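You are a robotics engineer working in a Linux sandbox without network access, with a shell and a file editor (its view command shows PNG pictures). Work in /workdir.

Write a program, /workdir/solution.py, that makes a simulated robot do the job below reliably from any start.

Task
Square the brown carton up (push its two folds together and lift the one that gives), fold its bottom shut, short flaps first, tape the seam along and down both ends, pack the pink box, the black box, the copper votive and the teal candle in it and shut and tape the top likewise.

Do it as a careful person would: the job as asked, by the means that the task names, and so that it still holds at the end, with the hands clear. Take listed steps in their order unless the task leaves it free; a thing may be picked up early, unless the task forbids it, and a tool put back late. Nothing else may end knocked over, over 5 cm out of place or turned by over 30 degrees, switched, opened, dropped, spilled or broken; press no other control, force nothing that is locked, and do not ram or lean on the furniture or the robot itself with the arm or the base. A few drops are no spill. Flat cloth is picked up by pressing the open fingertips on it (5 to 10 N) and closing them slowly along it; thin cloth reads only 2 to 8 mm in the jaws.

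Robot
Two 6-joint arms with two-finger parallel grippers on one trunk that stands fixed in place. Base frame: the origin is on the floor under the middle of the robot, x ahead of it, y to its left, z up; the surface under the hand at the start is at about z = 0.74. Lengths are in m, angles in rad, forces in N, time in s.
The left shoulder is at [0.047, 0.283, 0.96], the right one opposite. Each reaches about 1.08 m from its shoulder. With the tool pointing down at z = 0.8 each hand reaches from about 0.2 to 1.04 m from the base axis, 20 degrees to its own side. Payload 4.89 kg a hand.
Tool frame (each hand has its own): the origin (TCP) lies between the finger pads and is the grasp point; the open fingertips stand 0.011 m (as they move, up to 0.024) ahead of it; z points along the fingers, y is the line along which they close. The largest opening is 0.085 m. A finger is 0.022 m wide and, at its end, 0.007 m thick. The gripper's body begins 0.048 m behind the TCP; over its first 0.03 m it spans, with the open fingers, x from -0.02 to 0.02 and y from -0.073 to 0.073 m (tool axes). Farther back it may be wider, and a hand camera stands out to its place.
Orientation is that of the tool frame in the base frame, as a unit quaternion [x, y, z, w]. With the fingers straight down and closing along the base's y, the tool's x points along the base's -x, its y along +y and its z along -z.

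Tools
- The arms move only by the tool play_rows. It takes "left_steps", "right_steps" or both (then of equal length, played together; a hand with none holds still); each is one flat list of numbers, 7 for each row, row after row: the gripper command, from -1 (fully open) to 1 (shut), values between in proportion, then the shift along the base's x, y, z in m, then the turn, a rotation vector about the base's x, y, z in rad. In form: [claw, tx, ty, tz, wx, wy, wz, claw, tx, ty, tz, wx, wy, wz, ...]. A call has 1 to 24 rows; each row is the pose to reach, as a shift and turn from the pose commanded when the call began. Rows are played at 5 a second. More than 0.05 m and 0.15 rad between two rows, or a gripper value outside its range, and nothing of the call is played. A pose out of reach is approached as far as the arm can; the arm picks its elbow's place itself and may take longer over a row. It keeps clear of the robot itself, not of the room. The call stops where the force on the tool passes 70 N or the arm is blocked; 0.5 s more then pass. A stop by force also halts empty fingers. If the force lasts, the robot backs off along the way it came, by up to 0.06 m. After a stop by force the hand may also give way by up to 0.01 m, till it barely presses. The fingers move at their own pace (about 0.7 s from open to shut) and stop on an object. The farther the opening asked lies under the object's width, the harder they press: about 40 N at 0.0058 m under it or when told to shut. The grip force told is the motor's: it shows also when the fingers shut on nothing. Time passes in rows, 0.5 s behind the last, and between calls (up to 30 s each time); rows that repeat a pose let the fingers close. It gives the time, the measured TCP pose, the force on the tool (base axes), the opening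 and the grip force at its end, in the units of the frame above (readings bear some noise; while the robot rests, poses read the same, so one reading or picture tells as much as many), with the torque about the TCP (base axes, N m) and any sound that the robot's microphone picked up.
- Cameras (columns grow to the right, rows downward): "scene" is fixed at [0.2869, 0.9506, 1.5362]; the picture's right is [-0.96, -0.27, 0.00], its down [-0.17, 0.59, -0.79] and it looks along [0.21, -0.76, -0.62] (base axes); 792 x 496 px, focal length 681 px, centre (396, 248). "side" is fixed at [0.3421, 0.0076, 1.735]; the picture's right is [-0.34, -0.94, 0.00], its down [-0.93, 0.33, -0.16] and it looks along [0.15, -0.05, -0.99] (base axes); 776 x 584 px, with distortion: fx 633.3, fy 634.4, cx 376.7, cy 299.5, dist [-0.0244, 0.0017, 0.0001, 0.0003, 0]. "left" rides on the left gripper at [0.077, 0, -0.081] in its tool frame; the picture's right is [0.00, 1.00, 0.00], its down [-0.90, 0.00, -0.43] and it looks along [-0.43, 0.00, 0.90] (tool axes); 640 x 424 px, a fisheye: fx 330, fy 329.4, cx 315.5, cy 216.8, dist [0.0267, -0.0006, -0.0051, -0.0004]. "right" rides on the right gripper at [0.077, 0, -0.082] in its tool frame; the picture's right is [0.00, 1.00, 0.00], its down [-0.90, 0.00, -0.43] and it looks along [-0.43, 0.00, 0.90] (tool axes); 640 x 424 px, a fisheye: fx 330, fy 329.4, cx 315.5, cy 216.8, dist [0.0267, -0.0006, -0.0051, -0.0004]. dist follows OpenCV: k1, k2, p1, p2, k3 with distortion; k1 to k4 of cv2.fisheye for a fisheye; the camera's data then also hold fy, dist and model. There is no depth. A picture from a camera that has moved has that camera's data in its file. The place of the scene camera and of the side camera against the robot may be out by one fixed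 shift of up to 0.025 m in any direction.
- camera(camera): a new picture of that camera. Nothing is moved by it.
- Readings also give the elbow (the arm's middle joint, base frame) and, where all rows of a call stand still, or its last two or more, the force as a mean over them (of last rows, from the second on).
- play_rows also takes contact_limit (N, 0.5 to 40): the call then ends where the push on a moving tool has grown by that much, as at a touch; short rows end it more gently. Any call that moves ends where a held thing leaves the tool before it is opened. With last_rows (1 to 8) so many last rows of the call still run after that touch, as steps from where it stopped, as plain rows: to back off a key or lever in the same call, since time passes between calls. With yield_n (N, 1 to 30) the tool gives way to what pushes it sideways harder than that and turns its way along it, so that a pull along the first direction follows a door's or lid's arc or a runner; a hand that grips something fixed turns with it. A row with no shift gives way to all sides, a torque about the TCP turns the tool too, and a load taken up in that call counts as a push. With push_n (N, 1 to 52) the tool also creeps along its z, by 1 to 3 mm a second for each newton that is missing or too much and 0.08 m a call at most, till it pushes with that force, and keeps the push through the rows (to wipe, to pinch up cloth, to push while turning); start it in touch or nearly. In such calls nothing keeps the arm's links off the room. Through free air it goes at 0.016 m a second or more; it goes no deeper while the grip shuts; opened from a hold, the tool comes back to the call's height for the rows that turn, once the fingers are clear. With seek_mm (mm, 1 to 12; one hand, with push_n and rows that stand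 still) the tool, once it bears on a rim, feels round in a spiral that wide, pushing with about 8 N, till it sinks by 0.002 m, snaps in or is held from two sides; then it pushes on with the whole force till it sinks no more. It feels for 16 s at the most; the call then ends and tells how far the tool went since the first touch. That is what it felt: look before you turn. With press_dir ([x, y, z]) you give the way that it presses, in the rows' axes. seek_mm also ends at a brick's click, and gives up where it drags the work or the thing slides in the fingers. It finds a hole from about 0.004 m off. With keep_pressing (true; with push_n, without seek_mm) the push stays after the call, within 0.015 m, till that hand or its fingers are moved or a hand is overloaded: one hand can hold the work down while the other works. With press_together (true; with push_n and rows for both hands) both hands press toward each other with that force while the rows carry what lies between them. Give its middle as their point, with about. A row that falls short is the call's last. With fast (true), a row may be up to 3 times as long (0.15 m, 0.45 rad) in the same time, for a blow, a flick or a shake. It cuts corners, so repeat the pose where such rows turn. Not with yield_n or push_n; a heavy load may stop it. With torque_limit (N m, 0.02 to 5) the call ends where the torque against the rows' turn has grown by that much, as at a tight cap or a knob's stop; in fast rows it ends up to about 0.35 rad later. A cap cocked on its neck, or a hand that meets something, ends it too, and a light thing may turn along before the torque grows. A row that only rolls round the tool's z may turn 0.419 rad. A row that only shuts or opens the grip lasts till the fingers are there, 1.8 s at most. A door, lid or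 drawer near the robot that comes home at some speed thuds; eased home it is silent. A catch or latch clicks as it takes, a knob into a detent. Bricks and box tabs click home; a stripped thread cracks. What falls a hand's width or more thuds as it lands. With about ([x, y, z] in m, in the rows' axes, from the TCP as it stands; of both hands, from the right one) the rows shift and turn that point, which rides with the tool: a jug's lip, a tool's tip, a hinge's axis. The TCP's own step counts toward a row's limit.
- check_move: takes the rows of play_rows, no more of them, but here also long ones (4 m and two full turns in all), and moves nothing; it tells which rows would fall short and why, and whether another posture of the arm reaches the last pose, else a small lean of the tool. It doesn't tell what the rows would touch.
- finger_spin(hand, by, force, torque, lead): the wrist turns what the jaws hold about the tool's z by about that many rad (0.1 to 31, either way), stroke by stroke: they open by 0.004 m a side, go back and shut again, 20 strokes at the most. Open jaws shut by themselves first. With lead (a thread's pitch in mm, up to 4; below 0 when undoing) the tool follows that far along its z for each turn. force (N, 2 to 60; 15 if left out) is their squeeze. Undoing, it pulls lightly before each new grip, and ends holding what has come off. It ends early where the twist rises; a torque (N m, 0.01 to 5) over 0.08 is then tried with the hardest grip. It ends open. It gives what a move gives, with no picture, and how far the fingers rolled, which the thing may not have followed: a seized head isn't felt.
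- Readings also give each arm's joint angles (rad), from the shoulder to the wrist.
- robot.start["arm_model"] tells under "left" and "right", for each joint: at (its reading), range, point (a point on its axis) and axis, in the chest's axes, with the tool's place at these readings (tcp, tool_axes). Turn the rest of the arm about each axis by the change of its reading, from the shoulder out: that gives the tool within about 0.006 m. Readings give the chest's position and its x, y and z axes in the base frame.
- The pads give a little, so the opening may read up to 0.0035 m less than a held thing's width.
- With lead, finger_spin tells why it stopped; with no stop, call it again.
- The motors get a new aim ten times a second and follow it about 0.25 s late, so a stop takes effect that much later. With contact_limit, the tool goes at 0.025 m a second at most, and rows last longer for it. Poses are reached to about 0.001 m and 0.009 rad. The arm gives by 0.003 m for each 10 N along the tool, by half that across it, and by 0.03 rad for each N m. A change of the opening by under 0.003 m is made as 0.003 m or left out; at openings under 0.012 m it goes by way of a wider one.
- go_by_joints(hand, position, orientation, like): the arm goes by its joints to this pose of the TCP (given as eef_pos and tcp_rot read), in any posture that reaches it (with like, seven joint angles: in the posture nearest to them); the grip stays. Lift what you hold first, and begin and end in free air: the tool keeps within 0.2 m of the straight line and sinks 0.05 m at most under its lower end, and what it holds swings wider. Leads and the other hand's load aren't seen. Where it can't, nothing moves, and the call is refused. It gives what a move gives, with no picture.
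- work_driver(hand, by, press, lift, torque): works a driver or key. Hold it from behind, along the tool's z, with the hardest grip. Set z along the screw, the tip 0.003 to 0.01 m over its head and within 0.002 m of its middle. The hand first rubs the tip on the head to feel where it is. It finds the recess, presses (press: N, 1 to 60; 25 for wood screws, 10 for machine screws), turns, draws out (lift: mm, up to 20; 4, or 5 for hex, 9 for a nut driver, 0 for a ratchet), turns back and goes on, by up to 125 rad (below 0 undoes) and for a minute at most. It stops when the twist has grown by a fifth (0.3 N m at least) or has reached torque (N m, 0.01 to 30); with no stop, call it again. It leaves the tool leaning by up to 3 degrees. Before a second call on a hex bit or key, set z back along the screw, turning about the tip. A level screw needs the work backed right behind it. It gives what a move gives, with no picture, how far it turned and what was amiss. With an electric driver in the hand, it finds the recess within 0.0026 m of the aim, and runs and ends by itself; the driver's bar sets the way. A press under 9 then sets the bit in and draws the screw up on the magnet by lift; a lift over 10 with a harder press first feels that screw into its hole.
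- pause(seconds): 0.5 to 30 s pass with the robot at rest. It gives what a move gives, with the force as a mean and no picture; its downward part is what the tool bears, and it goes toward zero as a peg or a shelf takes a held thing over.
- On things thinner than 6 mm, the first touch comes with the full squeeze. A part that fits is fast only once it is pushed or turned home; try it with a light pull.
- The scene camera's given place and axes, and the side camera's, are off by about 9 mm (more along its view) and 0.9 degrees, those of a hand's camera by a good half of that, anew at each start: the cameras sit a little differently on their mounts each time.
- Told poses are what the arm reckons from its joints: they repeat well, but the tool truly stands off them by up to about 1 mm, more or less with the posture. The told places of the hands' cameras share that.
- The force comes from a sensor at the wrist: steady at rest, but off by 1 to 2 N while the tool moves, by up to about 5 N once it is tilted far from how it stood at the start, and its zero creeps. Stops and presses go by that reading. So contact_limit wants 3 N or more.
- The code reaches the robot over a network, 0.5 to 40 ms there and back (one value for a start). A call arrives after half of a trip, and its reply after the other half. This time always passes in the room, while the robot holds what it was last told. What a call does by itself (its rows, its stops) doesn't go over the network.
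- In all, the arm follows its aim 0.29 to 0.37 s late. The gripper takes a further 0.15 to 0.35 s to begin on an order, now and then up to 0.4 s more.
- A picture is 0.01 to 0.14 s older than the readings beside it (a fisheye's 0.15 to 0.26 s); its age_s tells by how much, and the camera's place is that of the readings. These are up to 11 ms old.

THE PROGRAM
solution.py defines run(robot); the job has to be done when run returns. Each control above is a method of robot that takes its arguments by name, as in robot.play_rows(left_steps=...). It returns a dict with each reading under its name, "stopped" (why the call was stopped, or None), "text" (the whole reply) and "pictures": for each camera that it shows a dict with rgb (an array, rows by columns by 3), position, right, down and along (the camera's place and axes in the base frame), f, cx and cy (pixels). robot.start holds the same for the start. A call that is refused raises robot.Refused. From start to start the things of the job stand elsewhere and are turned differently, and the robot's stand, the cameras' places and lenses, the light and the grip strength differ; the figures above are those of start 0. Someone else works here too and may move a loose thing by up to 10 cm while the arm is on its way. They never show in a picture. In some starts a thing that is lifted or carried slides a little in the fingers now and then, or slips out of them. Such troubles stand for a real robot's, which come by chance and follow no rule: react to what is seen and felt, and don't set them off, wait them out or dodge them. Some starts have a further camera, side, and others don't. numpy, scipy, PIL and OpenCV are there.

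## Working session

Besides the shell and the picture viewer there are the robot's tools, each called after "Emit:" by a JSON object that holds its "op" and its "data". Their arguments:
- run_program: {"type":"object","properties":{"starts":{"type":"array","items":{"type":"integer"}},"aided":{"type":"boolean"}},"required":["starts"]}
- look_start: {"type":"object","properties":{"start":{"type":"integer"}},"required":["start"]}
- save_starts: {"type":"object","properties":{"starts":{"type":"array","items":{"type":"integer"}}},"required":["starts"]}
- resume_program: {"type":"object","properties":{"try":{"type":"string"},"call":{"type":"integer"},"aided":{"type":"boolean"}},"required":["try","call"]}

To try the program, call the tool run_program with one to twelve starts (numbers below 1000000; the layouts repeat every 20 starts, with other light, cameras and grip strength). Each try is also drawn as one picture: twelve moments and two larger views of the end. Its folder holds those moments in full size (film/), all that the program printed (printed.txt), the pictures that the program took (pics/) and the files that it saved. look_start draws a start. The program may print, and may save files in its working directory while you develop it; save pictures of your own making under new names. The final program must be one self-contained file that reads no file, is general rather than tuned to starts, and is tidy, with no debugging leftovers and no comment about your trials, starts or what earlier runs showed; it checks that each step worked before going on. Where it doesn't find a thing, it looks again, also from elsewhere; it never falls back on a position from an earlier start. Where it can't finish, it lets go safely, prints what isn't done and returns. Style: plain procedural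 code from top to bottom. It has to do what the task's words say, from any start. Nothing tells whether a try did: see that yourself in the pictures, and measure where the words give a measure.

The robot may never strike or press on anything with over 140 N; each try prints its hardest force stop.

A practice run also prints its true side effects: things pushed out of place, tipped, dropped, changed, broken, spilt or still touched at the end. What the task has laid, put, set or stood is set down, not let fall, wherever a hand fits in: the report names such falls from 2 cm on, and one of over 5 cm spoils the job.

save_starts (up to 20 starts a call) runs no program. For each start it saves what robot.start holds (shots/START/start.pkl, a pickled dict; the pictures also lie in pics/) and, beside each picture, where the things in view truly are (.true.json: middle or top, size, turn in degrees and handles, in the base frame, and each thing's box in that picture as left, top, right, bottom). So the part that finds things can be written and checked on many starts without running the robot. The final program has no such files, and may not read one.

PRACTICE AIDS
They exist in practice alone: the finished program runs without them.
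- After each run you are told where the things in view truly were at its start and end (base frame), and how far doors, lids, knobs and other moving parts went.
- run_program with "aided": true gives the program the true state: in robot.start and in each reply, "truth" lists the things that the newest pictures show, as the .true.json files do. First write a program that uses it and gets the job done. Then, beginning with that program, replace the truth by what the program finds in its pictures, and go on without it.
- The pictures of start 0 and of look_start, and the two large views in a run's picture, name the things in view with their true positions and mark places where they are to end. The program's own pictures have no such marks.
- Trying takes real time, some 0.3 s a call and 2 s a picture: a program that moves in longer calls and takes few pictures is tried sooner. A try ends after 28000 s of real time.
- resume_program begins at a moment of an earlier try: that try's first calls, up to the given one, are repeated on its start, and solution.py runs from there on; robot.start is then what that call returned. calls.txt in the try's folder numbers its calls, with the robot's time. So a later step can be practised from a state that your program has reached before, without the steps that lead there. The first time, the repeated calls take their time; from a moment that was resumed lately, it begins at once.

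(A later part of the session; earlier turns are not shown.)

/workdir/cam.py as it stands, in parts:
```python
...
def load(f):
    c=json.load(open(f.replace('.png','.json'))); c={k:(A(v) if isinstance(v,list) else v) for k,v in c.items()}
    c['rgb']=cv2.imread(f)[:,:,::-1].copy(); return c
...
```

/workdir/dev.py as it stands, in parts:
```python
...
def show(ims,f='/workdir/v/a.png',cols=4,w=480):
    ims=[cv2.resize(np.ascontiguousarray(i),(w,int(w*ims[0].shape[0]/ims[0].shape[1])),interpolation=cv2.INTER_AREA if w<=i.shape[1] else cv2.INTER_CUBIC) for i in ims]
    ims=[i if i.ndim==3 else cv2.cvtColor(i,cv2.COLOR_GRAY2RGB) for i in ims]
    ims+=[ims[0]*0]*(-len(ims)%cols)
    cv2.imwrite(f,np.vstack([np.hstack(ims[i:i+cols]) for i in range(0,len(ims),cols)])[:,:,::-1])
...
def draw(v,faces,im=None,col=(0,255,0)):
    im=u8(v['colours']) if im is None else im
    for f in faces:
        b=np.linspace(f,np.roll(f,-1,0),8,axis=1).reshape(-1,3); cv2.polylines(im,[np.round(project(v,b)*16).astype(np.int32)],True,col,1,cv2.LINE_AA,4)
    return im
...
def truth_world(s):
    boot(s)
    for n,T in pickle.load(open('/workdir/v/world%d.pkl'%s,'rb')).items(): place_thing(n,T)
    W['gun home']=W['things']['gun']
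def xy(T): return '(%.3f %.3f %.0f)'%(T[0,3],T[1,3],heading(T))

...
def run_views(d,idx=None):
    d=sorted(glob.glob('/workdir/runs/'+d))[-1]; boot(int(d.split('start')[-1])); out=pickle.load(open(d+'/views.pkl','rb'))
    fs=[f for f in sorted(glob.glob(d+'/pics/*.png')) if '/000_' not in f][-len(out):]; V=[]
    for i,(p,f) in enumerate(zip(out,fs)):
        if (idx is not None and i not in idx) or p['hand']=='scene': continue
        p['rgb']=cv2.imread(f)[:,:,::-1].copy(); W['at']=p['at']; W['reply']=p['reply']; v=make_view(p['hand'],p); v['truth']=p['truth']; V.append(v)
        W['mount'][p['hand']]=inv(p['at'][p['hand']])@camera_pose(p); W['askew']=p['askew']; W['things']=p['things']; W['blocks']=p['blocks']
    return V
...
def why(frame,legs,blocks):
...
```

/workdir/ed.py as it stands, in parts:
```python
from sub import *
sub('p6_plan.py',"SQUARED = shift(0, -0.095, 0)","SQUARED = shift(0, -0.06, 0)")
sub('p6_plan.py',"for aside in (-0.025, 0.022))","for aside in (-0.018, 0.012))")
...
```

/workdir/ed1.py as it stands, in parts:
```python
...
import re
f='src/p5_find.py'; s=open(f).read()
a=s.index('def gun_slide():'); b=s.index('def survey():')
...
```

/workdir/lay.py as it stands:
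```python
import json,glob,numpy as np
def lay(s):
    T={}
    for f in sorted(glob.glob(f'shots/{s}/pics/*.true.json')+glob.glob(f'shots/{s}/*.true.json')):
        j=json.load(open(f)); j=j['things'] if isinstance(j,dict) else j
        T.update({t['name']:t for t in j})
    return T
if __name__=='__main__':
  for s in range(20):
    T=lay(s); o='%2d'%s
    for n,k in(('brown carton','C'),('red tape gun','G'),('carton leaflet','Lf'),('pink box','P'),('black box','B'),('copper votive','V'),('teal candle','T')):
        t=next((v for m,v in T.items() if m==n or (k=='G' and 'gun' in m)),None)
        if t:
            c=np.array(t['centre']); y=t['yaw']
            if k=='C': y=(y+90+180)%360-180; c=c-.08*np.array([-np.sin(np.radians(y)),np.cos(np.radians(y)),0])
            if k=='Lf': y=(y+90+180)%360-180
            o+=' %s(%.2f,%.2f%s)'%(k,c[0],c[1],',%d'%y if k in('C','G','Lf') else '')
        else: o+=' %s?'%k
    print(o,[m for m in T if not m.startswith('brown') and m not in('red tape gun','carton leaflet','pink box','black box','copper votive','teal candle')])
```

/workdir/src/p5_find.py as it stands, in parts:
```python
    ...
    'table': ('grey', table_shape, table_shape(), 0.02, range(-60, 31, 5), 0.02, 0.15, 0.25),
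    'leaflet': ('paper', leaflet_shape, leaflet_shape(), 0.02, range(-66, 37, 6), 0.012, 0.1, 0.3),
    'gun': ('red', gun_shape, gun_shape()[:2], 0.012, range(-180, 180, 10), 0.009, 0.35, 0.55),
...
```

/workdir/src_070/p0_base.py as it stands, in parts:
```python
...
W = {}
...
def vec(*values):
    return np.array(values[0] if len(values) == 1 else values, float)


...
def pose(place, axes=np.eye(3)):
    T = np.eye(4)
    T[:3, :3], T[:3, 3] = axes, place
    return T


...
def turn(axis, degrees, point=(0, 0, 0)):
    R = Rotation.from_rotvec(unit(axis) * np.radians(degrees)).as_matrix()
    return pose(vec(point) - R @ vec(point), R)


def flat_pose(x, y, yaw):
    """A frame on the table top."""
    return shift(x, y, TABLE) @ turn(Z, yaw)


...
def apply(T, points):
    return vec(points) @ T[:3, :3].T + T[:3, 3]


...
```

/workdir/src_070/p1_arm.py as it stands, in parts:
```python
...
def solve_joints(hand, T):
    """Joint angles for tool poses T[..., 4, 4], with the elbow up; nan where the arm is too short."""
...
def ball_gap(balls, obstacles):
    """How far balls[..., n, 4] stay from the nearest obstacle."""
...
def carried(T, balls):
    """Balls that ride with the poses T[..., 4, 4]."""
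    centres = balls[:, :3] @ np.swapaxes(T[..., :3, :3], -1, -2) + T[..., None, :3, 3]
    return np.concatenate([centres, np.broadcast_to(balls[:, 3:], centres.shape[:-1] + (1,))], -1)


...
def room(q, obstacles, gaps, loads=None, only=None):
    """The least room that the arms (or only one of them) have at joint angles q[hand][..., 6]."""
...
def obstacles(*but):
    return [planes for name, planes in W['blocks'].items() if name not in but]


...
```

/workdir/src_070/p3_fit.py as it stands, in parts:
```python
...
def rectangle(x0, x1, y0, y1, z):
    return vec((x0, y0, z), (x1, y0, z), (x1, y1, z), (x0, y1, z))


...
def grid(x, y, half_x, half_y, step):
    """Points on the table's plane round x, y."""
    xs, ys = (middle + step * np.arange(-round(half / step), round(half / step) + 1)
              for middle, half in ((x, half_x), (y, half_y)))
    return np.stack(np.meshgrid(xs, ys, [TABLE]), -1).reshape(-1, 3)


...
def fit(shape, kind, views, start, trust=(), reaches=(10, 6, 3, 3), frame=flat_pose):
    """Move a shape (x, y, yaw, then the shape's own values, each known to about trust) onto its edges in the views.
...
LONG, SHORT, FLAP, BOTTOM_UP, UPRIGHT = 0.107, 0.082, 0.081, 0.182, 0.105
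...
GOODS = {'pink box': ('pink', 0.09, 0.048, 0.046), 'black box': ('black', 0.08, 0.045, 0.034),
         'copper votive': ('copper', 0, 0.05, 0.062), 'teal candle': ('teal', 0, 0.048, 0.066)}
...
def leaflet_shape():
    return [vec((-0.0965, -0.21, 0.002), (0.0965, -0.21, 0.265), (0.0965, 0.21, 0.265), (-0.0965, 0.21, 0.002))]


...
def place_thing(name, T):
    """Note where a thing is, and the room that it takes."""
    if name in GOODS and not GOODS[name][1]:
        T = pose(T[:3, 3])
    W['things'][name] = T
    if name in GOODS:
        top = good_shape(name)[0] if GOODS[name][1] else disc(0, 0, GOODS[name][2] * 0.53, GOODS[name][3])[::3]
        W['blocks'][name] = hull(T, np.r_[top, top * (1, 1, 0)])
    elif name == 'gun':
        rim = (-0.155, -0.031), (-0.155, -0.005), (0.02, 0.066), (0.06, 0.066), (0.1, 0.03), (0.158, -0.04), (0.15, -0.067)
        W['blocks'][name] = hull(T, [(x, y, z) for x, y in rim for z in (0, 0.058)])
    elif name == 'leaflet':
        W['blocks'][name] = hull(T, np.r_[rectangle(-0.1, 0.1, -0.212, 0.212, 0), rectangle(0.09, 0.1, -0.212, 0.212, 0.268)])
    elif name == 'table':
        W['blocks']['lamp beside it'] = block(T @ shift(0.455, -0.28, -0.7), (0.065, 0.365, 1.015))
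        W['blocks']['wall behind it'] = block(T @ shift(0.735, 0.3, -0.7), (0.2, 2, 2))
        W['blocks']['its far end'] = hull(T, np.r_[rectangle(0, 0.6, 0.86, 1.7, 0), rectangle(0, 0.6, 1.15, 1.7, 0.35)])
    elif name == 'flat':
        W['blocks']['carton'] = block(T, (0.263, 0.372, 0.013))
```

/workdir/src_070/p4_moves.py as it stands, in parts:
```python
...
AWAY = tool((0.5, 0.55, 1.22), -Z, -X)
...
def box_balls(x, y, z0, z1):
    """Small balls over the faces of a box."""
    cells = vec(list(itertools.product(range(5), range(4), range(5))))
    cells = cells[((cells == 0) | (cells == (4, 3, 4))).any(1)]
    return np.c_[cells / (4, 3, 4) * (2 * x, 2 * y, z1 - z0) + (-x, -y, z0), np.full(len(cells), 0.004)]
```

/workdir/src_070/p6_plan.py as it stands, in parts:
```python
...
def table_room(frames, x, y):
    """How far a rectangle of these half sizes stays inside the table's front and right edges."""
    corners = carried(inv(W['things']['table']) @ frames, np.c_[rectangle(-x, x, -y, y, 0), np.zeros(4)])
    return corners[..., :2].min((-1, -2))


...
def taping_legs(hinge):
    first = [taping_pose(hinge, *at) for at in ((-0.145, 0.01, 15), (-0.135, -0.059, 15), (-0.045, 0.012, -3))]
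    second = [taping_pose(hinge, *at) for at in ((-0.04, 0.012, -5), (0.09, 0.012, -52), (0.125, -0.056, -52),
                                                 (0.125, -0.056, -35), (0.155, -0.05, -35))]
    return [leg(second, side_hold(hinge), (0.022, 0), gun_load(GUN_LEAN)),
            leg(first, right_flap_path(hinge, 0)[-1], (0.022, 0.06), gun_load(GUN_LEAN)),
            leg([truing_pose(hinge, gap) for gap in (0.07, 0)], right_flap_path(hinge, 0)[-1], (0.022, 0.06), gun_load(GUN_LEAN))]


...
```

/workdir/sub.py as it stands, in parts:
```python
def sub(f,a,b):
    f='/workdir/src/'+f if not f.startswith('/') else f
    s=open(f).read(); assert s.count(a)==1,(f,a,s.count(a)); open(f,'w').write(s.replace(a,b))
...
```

View /workdir/v/a.png

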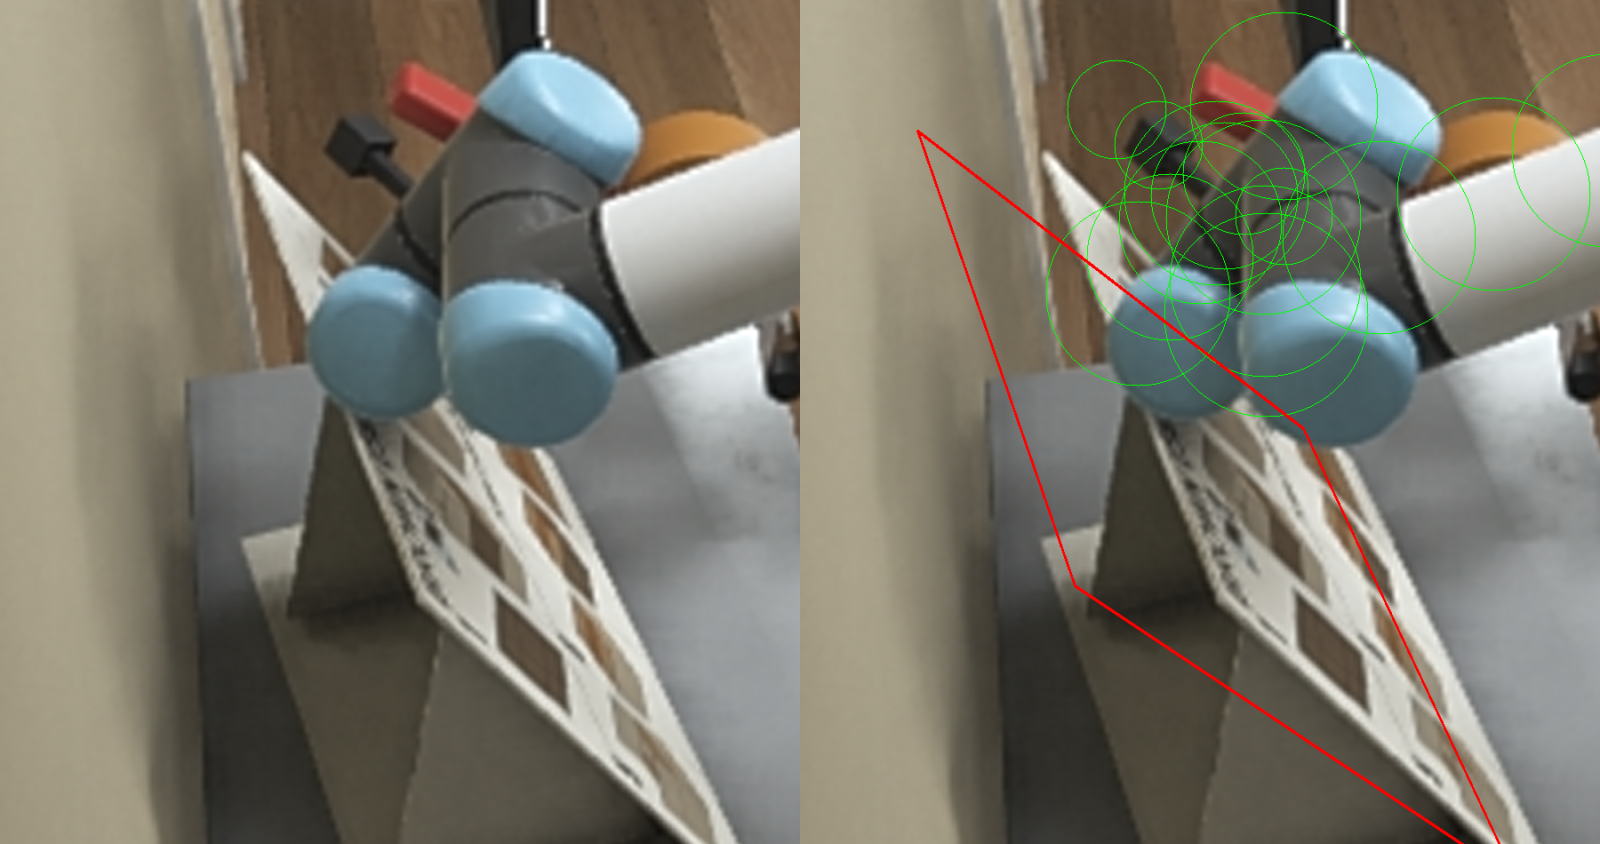

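```bash
cd /workdir && grep -n "^def fit" -A42 src/p3_fit.py | head -70; cat > t_ah.py <<'E'
exec(open('/workdir/dev.py').read())
ims=[]
for d in ('071_start311','071_start304','071_start418','071_start409','071_start205','071_start310'):
    V=run_views(d,range(8)); P=pickle.load(open('runs/'+d+'/views.pkl','rb')); W['askew']=P[9]['askew']
    t=[t for q in P[:12] for n,t in q['truth'].items() if 'leaf' in n][0]
    def shape(a,b,c): return [vec((-0.0965+a/1000,-.21,.002),(b/1000,-.21,.265+c/1000),(b/1000,.21,.265+c/1000),(-0.0965+a/1000,.21,.002))]
    g=(*t['centre'][:2],t['yaw']+90)
    v,s=fit(shape,'paper',V,(*g,0,55,0),[20,20,20]); print(d,g,v,s)
    v,s=fit(lambda:shape(0,55,0),'paper',V,g); print('   ',v,s)
    ims.append(draw(V[2],[apply(flat_pose(*g),f) for f in leaflet_shape()],draw(V[2],[apply(flat_pose(*g),f) for f in shape(0,55,0)]),(255,0,0)))
show(ims,cols=3,w=600)
E
python3 t_ah.py
```

```text
134:def fit(shape, kind, views, start, trust=(), reaches=(10, 6, 3, 3), frame=flat_pose):
135-    """Move a shape (x, y, yaw, then the shape's own values, each known to about trust) onto its edges in the views.
136-
137-    Returns the values, and the share of its visible outline that then lies on an edge."""
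138-    def faces_at(values):
139-        return [apply(frame(*values[:3]), face) for face in shape(*values[3:])]
140-
141-    values = vec(start)
142-    scale = vec(0.05, 0.05, 30, *trust)
143-    for reach in reaches:
144-        faces = faces_at(values)
145-        weights, ways, outs = outline(faces)
146-        offsets = np.arange(-reach - 1.5, reach + 1.6, 0.5)
147-        middles, edges, visible = offsets[3:-3], [], 0
148-        for view in views:
149-            pixels, normals, outside = rim(view, faces, weights @ np.concatenate(faces), ways, outs)
150-            across = pixels[:, None] + offsets[:, None] * normals[:, None]
151-            profile = sample(tone(view, kind), across)
152-            drop = contrast(profile[:, :-6], profile[:, 6:], kind)
153-            if kind == 'any':
154-                outside |= weights[:, :len(faces[0])].any(1)
155-            elif kind == 'card' and reach < 7:
156-                colours = sample(tone(view, 'any'), across)
157-                drop = np.maximum(drop, profile[:, :-6] * contrast(colours[:, :-6], colours[:, 6:], 'any'))
158-            outside &= np.isfinite(drop).all(1)
159-            drop = np.nan_to_num(drop).clip(0)
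160-            peak = middles[(drop * (1 - 0.4 * np.abs(middles) / reach)).argmax(1)]
161-            drop = drop ** 2 * (np.abs(middles - peak[:, None]) < 2.1)
162-            found = pixels + normals * (drop @ middles / (drop.sum(1) + 1e-9))[:, None]
163-            good = outside & (drop.max(1) > 0.06)
164-            edges.append((view, weights[good], found[good], normals[good]))
165-            visible += outside.sum()
166-
167-        def misses(trial):
168-            corners = np.concatenate(faces_at(trial))
169-            return np.concatenate([np.sum((project(view, w @ corners) - found) * normals, 1) for view, w, found, normals in edges]
170-                                  + [(trial - start) / scale])
171-
172-        values = least_squares(misses, values, x_scale=scale, loss='cauchy', f_scale=reach / 4, max_nfev=12).x
173-    return values, (np.abs(misses(values)[:-len(values)]) < 1.8).sum() / (visible + 5)
174-
175-
176-# ---------------------------------------------------------------- the things
071_start311 (0.79, 0.198, 9.0) [ 0.7895  0.1989  8.5967  2.0947 52.8456  3.7502] 0.967551622418879
    [0.7915 0.1992 8.5838] 0.9560117302052786
071_start304 (0.743, 0.009, -1.0) [ 0.7417  0.0106 -0.9658  0.7672 54.0126 -0.0982] 0.9811764705882353
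    [ 0.742   0.0105 -0.9754] 0.9624413145539906
071_start418 (0.828, 0.025, 8.0) [ 0.827   0.0252  7.9563  1.3849 53.4542  0.8373] 0.9781931464174455
    [0.828  0.0251 8.0298] 0.978328173374613
071_start409 (0.744, -0.262, -49.0) [  0.7452  -0.2605 -48.8032   1.2801  53.6754  -0.136 ] 0.8858024691358025
    [  0.7456  -0.2611 -48.7198] 0.8664596273291926
071_start205 (0.834, 0.18, 0.0) [ 0.832   0.1797  0.03    1.1944 53.4908  0.1268] 0.9785276073619632
    [0.8327 0.1799 0.0508] 0.9785276073619632
071_start310 (0.758, 0.256, 7.0) [ 0.7567  0.2554  6.6202  1.0314 53.7372  0.6102] 0.978978978978979
    [0.757  0.2555 6.6594] 0.978978978978979
```

View /workdir/v/a.png

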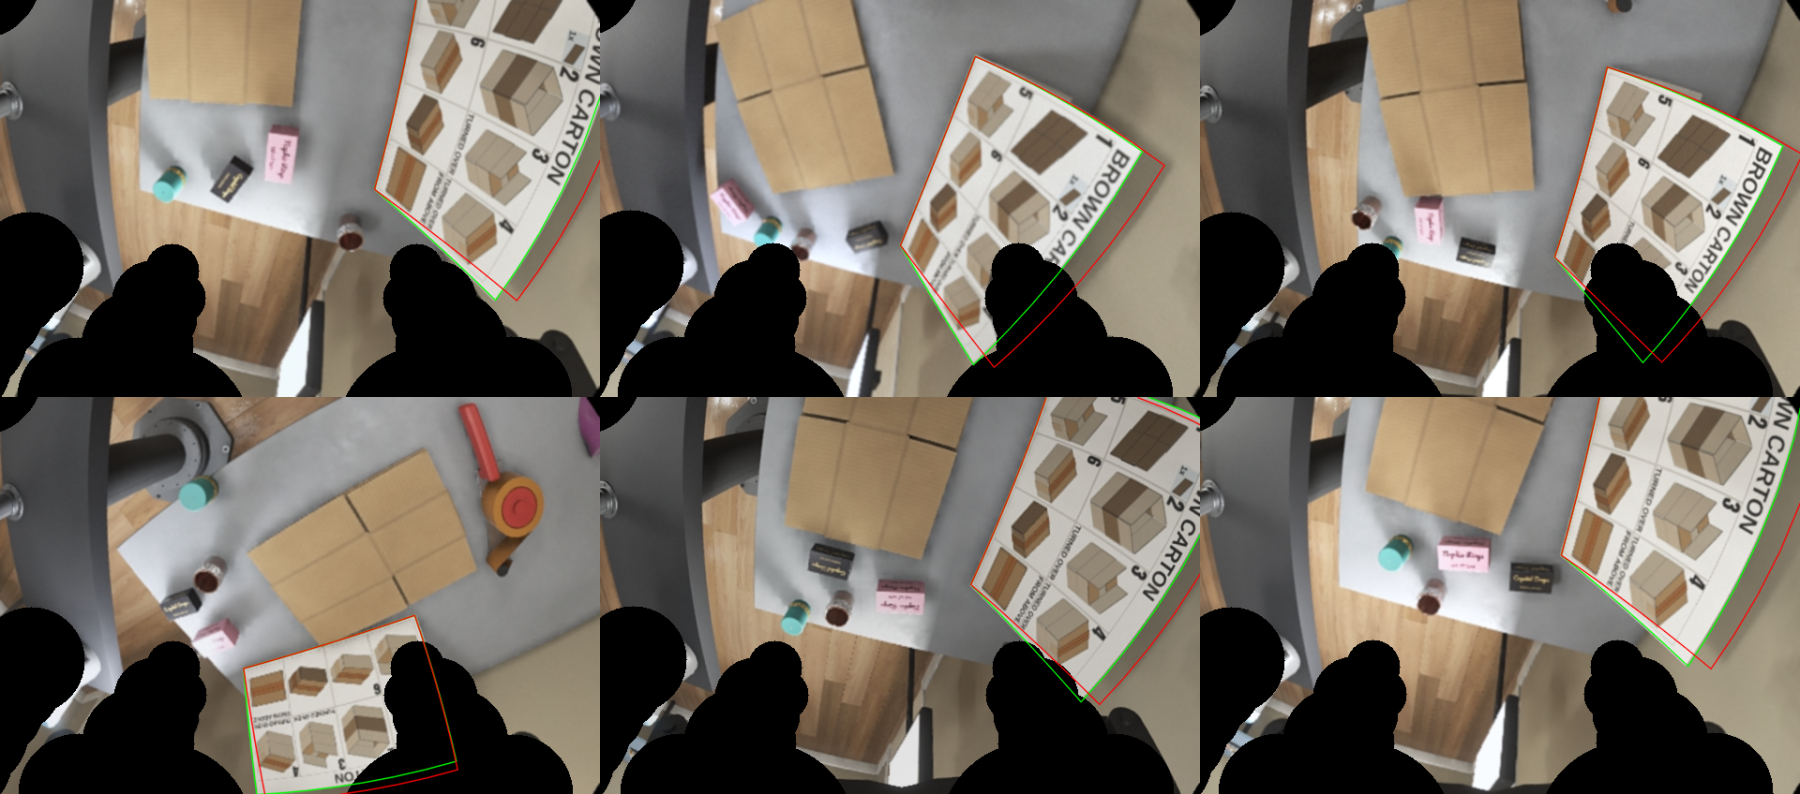

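```bash
cd /workdir && cat > ed2.py <<'E'
from sub import *
sub('p3_fit.py',"(0.0965, -0.21, 0.265), (0.0965, 0.21, 0.265)","(0.053, -0.21, 0.265), (0.053, 0.21, 0.265)")
sub('p3_fit.py',"rectangle(0.09, 0.1, -0.212, 0.212, 0.268)","rectangle(0.051, 0.06, -0.212, 0.212, 0.268)")
sub('p5_find.py',"0.012, 0.1, 0.3)","0.012, 0.1, 0.5)")
sub('p6_plan.py',"""((-0.04, 0.012, -5), (0.09, 0.012, -52), (0.125, -0.056, -52),
                                                 (0.125, -0.056, -35), (0.155, -0.05, -35))]""","""((-0.04, 0.012, -5), (0.135, 0.01, -50), (0.124, -0.056, -50),
                                                 (0.124, -0.056, -50, -11), (0.125, -0.056, -35), (0.155, -0.05, -35))]""")
sub('p6_plan.py',"""((-0.145, 0.01, 15), (-0.135, -0.059, 15), (-0.045, 0.012, -3))]""","""((-0.145, 0.01, 15), (-0.135, -0.05, 15), (-0.122, -0.047, 15, 11),
                                                (-0.045, 0.012, -3))]""")
E
python3 ed2.py; cat t2.py; cat par; ./par t2.py 2>&1 | cut -c1-220
```

```text
exec(open('dev.py').read())
for s in map(int,sys.argv[1:]):
    truth_world(s); t=time.time(); o=str(s)
    try:
        P,moves=plan_work(); S=W['station']; k=[np.allclose(x[0],S) and x[1]==W['spread'] for x in stations()].index(True)
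        fixed=obstacles('carton',*GOODS)
        r=min(least_room(S[None],l,b)[0] for l,b in((taping_legs(UPRIGHT)+taping_legs(BOTTOM_UP),obstacles('carton','gun',*GOODS)),(closing_legs(UPRIGHT,25)+closing_legs(BOTTOM_UP,0)+packing_legs()+tumble_legs(W['spread']),fixed)))
        o+=' st#%d %s %.0f | slide %s'%(k,xy(S),r*1000,xy(inv(W['things']['flat'])@P))
        for n,F in moves: o+=' %s[%.0f]%s'%(n[:4],choose_grasp(n,True)[2]*1000,xy(F)); place_thing(n,F)
        place_carton('lying',P@SQUARED); o+=' |2'
        for n,F in plan_clearing(True)[0]: o+=' %s[%.0f]%s'%(n[:4],choose_grasp(n,True)[2]*1000,xy(F)); place_thing(n,F)
        place_carton('splayed',S); o+=' then'
        for n in GOODS:
            o+=' %.0f'%(choose_grasp(n)[2]*1000)
            if choose_grasp(n)[2]<.002: o+='/%.0f'%(choose_grasp(n,True)[2]*1000)
            del W['blocks'][n]
    except Stuck as e: o+=' '+str(e)
    print(o,'%.1fs'%(time.time()-t))
#!/bin/bash
export OMP_NUM_THREADS=1 OPENBLAS_NUM_THREADS=1
(python3 $1 0 1 2 3 4 5 6 7 8 9 > v/o1.txt 2>&1 &  python3 $1 10 11 12 13 14 15 16 17 18 19 > v/o2.txt 2>&1; wait); cat v/o1.txt v/o2.txt
0 st#0 (0.520 0.020 8) 23 | slide (0.000 0.000 0) copp[24](0.405 -0.185 180) |2 then 22 25 40 40 9.6s
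1 st#0 (0.520 0.040 8) 23 | slide (0.000 0.000 0) teal[47](0.435 -0.155 -150) pink[42](0.540 -0.155 -60) |2 then 26 34 12 17 17.7s
2 st#0 (0.480 0.060 16) 16 | slide (0.000 0.000 -0) pink[15](0.390 -0.155 -150) blac[8](0.660 -0.080 -90) |2 then 22 31 23 19 15.5s
3 st#0 (0.540 -0.020 16) 7 | slide (-0.000 0.000 -0) blac[35](0.570 -0.200 -120) teal[34](0.720 -0.185 30) |2 copp[15](0.675 0.250 -150) then -19/4 11 29 12 31.1s
4 st#0 (0.400 0.000 8) 6 | slide (0.000 0.000 -24) |2 then 17 33 32 16 5.1s
5 st#0 (0.480 0.020 8) 21 | slide (0.020 -0.020 8) pink[31](0.660 -0.125 0) copp[27](0.495 -0.170 -120) blac[7](0.780 -0.110 120) |2 then 11 13 15 21 19.4s
6 st#0 (0.400 0.000 8) 10 | slide (0.000 -0.000 -0) copp[24](0.600 -0.185 0) pink[40](0.300 0.295 0) teal[30](0.690 -0.020 0) blac[24](0.735 -0.110 90) |2 then 26 15 40 25 19.5s
7 st#0 (0.500 0.060 16) 23 | slide (0.000 0.000 0) teal[23](0.615 -0.230 30) copp[26](0.360 -0.125 180) |2 then 30 35 40 40 14.5s
8 st#0 (0.420 0.000 8) 19 | slide (0.020 -0.040 0) pink[17](0.435 -0.215 -90) |2 then 12 35 13 40 8.6s
9 st#0 (0.500 0.020 16) 5 | slide (-0.030 -0.026 -0) copp[34](0.300 -0.065 150) teal[28](0.600 0.250 150) |2 then 29 32 38 22 12.6s
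10 st#0 (0.400 0.000 8) 6 | slide (0.023 -0.039 24) teal[30](0.585 -0.125 0) pink[14](0.690 -0.125 -150) copp[38](0.750 -0.035 120) |2 then 12 14 16 13 22.7s
11 st#0 (0.400 0.000 8) 9 | slide (0.088 -0.076 8) pink[35](0.630 -0.035 60) teal[47](0.585 -0.125 -60) |2 blac[33](0.300 0.250 0) then 19 35 15 13 45.9s
12 st#0 (0.500 0.020 8) 23 | slide (0.000 0.000 0) pink[21](0.720 -0.095 -30) teal[43](0.840 -0.080 120) copp[25](0.735 0.115 120) |2 then 18 18 20 15 17.9s
13 st#0 (0.480 0.060 16) 16 | slide (0.042 -0.014 16) teal[37](0.660 -0.110 0) |2 then 10 33 40 27 14.5s
14 st#0 (0.540 0.040 8) 15 | slide (0.000 -0.000 -0) blac[15](0.435 -0.170 -150) teal[28](0.450 -0.275 60) |2 then 31 17 40 40 12.5s
15 st#0 (0.420 0.000 8) 18 | slide (0.060 -0.019 8) pink[43](0.585 -0.155 -90) copp[29](0.300 -0.185 -150) |2 then 25 5 17 36 13.6s
16 no place to work at 1.6s
17 st#0 (0.500 0.060 16) 23 | slide (0.000 0.000 -0) copp[37](0.375 -0.125 -150) pink[17](0.615 -0.170 0) |2 then 32 35 33 27 14.7s
18 st#0 (0.460 0.040 16) 20 | slide (0.000 -0.000 -0) pink[32](0.465 -0.200 0) |2 then 34 35 30 39 8.4s
19 no place to work at 1.2s
```

```bash
cd /workdir && sed -n 60,75p dev.py; cat > t_ai.py <<'E'
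exec(open('dev.py').read())
for s in map(int,sys.argv[1:]):
    truth_world(s); print(s,'table',xy(W['things']['table']),'leaflet',xy(W['things']['leaflet']))
    places = grid(0.44, 0.05, 0.12, 0.2, 0.01)
    frames = vec([pose(place) @ turn(Z, yaw) for place in places for yaw in range(-16, 41, 4)])
    bulk = np.r_[box_balls(0.125, 0.1, 0.01, 0.26), box_balls(0.145, 0.12, 0.15, 0.19), box_balls(0.145, 0.09, 0.02, 0.2)]
    fixed = obstacles('carton', *GOODS)
    R=[table_room(frames, 0.115, 0.09), ball_gap(carried(frames, bulk), fixed)]
    ok=np.min(R,0)>-.005; frames=frames[ok]; R=[r[ok] for r in R]
    def rm(l,b,fr):
        poses,gaps,loads=l; out=[]
        for part in np.array_split(fr,len(fr)//400+1):
            q={h:solve_joints(h,part[:,None]@T) for h,T in poses.items()}
            out.append(room({'left': solve_joints('left', AWAY), **q},b,gaps,loads).min(1))
        return np.concatenate(out)
    for hinge,spin in((UPRIGHT,0),(BOTTOM_UP,0),(BOTTOM_UP,4)):
        for l in taping_legs(hinge):
            R.append(rm(l,obstacles('carton','gun',*GOODS),frames@turn(Z,spin))); ok=np.min(R,0)>-.03; frames=frames[ok]; R=[r[ok] for r in R]
    R=np.array(R); m=R.min(0)
    for i in np.argsort(-m)[:4]: print('  ',xy(frames[i]),(R[:,i]*1000).round())
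    why(frames[m.argmax()],taping_legs(UPRIGHT)+taping_legs(BOTTOM_UP),[n for n in W['blocks'] if n not in('carton','gun',*GOODS)])
E
python3 t_ai.py 16 19 4 2>&1 | cut -c1-200
```

```text
        if len(q)==2: d['pair']=pair_gap(b['left'],b['right']).min()
        print('   leg',k,' '.join('%s=%.0f'%(n,v*1000) for n,v in sorted(d.items(),key=lambda x:np.nan_to_num(x[1],nan=-1))[:3] if not v>=.035))
def why2(s,*fr,lim=15):
  import io,contextlib
  truth_world(s); bl=[n for n in W['blocks'] if n!='carton' and n not in GOODS]
  for f in fr:
    F=flat_pose(*f); b=io.StringIO()
    with contextlib.redirect_stdout(b):
        why(F,taping_legs(UPRIGHT)+taping_legs(BOTTOM_UP),[n for n in bl if n!='gun']); why(F,closing_legs(UPRIGHT,25)+closing_legs(BOTTOM_UP,0)+packing_legs()+tumble_legs(32)+tumble_legs(45),bl)
    names='tU2 tU1 tUt tB2 tB1 tBt cU0 cU1 cU2 cB0 cB1 cB2 spX spY p0 p1 p2 p3 t32b t32a t45b t45a'.split()
    bad=lambda l:[x for x in l.replace(' =','=').split()[2:] if '=' in x and float(x.split('=')[1])<lim]
    print(' ',f,'table %.3f'%table_room(F[None],.11,.085)[0],' | '.join(n+' '+' '.join(bad(l)) for n,l in zip(names,b.getvalue().split('\n')) if bad(l)))
16 table (0.196 -0.332 -0) leaflet (0.713 0.167 7)
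   (0.380 0.000 12) [52. 40. 12. 13. 43. 19. 39. 39. 12. 41. 37.]
   (0.380 0.010 12) [52. 40. 11. 13. 49. 22. 39. 41. 15. 43. 28.]
   (0.380 0.020 12) [52. 40. 10. 10. 54. 25. 31. 44. 18. 43. 21.]
   (0.380 -0.010 12) [52. 40. 13. 13. 39. 15. 36. 36.  9. 38. 38.]
   leg 0 l:leaflet=12 lj4=19 pair=26
   leg 1 l:bench=13 lj2=28 lown=33
   leg 2 
   leg 3 lj4=19 pair=26
   leg 4 
   leg 5 
Traceback (most recent call last):
  File "/workdir/t_ai.py", line 3, in <module>
    truth_world(s); print(s,'table',xy(W['things']['table']),'leaflet',xy(W['things']['leaflet']))
    ~~~~~~~~~~~^^^
  File "<string>", line 34, in truth_world
  File "<string>", line 6, in boot
TypeError: 'numpy.ndarray' object is not callable
```

```bash
cd /workdir && sed -i 's/\bR\b/RR/g' t_ai.py && python3 t_ai.py 19 4 10 2>&1 | cut -c1-200
```

```text
19 table (0.195 -0.280 -0) leaflet (0.737 0.152 8)
   (0.390 0.010 12) [63. 50. 18. 20. 53. 22. 40. 44. 15. 43. 40.]
   (0.410 0.030 16) [79. 67. 13. 20. 45. 21. 42. 49. 14. 43. 21.]
   (0.380 0.010 12) [53. 40. 22. 13. 49. 22. 39. 41. 15. 43. 28.]
   (0.410 0.040 16) [79. 67. 12. 14. 49. 24. 34. 44. 17. 43. 15.]
   leg 0 l:leaflet=18 lj4=22 pair=26
   leg 1 l:bench=20 lj2=21 lown=25
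   leg 2 
   leg 3 lj4=22 pair=26
   leg 4 
   leg 5 
4 table (0.196 -0.331 0) leaflet (0.745 0.010 -1)
   (0.400 -0.010 8) [78. 65. 18. 20. 39. 23. 40. 40. 16. 42. 42.]
   (0.390 -0.010 8) [68. 55. 23. 20. 46. 23. 37. 37. 15. 39. 39.]
   (0.420 0.040 16) [89. 58. 18. 15. 43. 24. 36. 54. 16. 43. 27.]
   (0.390 0.010 12) [63. 50. 22. 20. 54. 22. 40. 44. 15. 43. 39.]
   leg 0 l:leaflet=18 lj4=23 pair=26
   leg 1 l:bench=20 lj2=24 lown=28
   leg 2 
   leg 3 lj4=23 pair=26
   leg 4 
   leg 5 
10 table (0.248 -0.179 0) leaflet (0.761 0.260 7)
   (0.400 -0.020 4) [31. 70. 18. 17. 50. 26. 35. 35. 20. 37. 37.]
   (0.430 0.020 12) [51. 86. 18. 19. 39. 25. 40. 55. 17. 43. 51.]
   (0.400 -0.030 4) [31. 70. 20. 20. 47. 25. 32. 32. 17. 35. 35.]
   (0.420 0.020 12) [41. 80. 25. 17. 46. 25. 37. 51. 17. 43. 59.]
   leg 0 l:leaflet=18 pair=26 lj4=28
   leg 1 lj2=17 lown=19 l:bench=20
   leg 2 
   leg 3 pair=26 lj4=28
   leg 4 r:head=35
   leg 5 r:head=35
```

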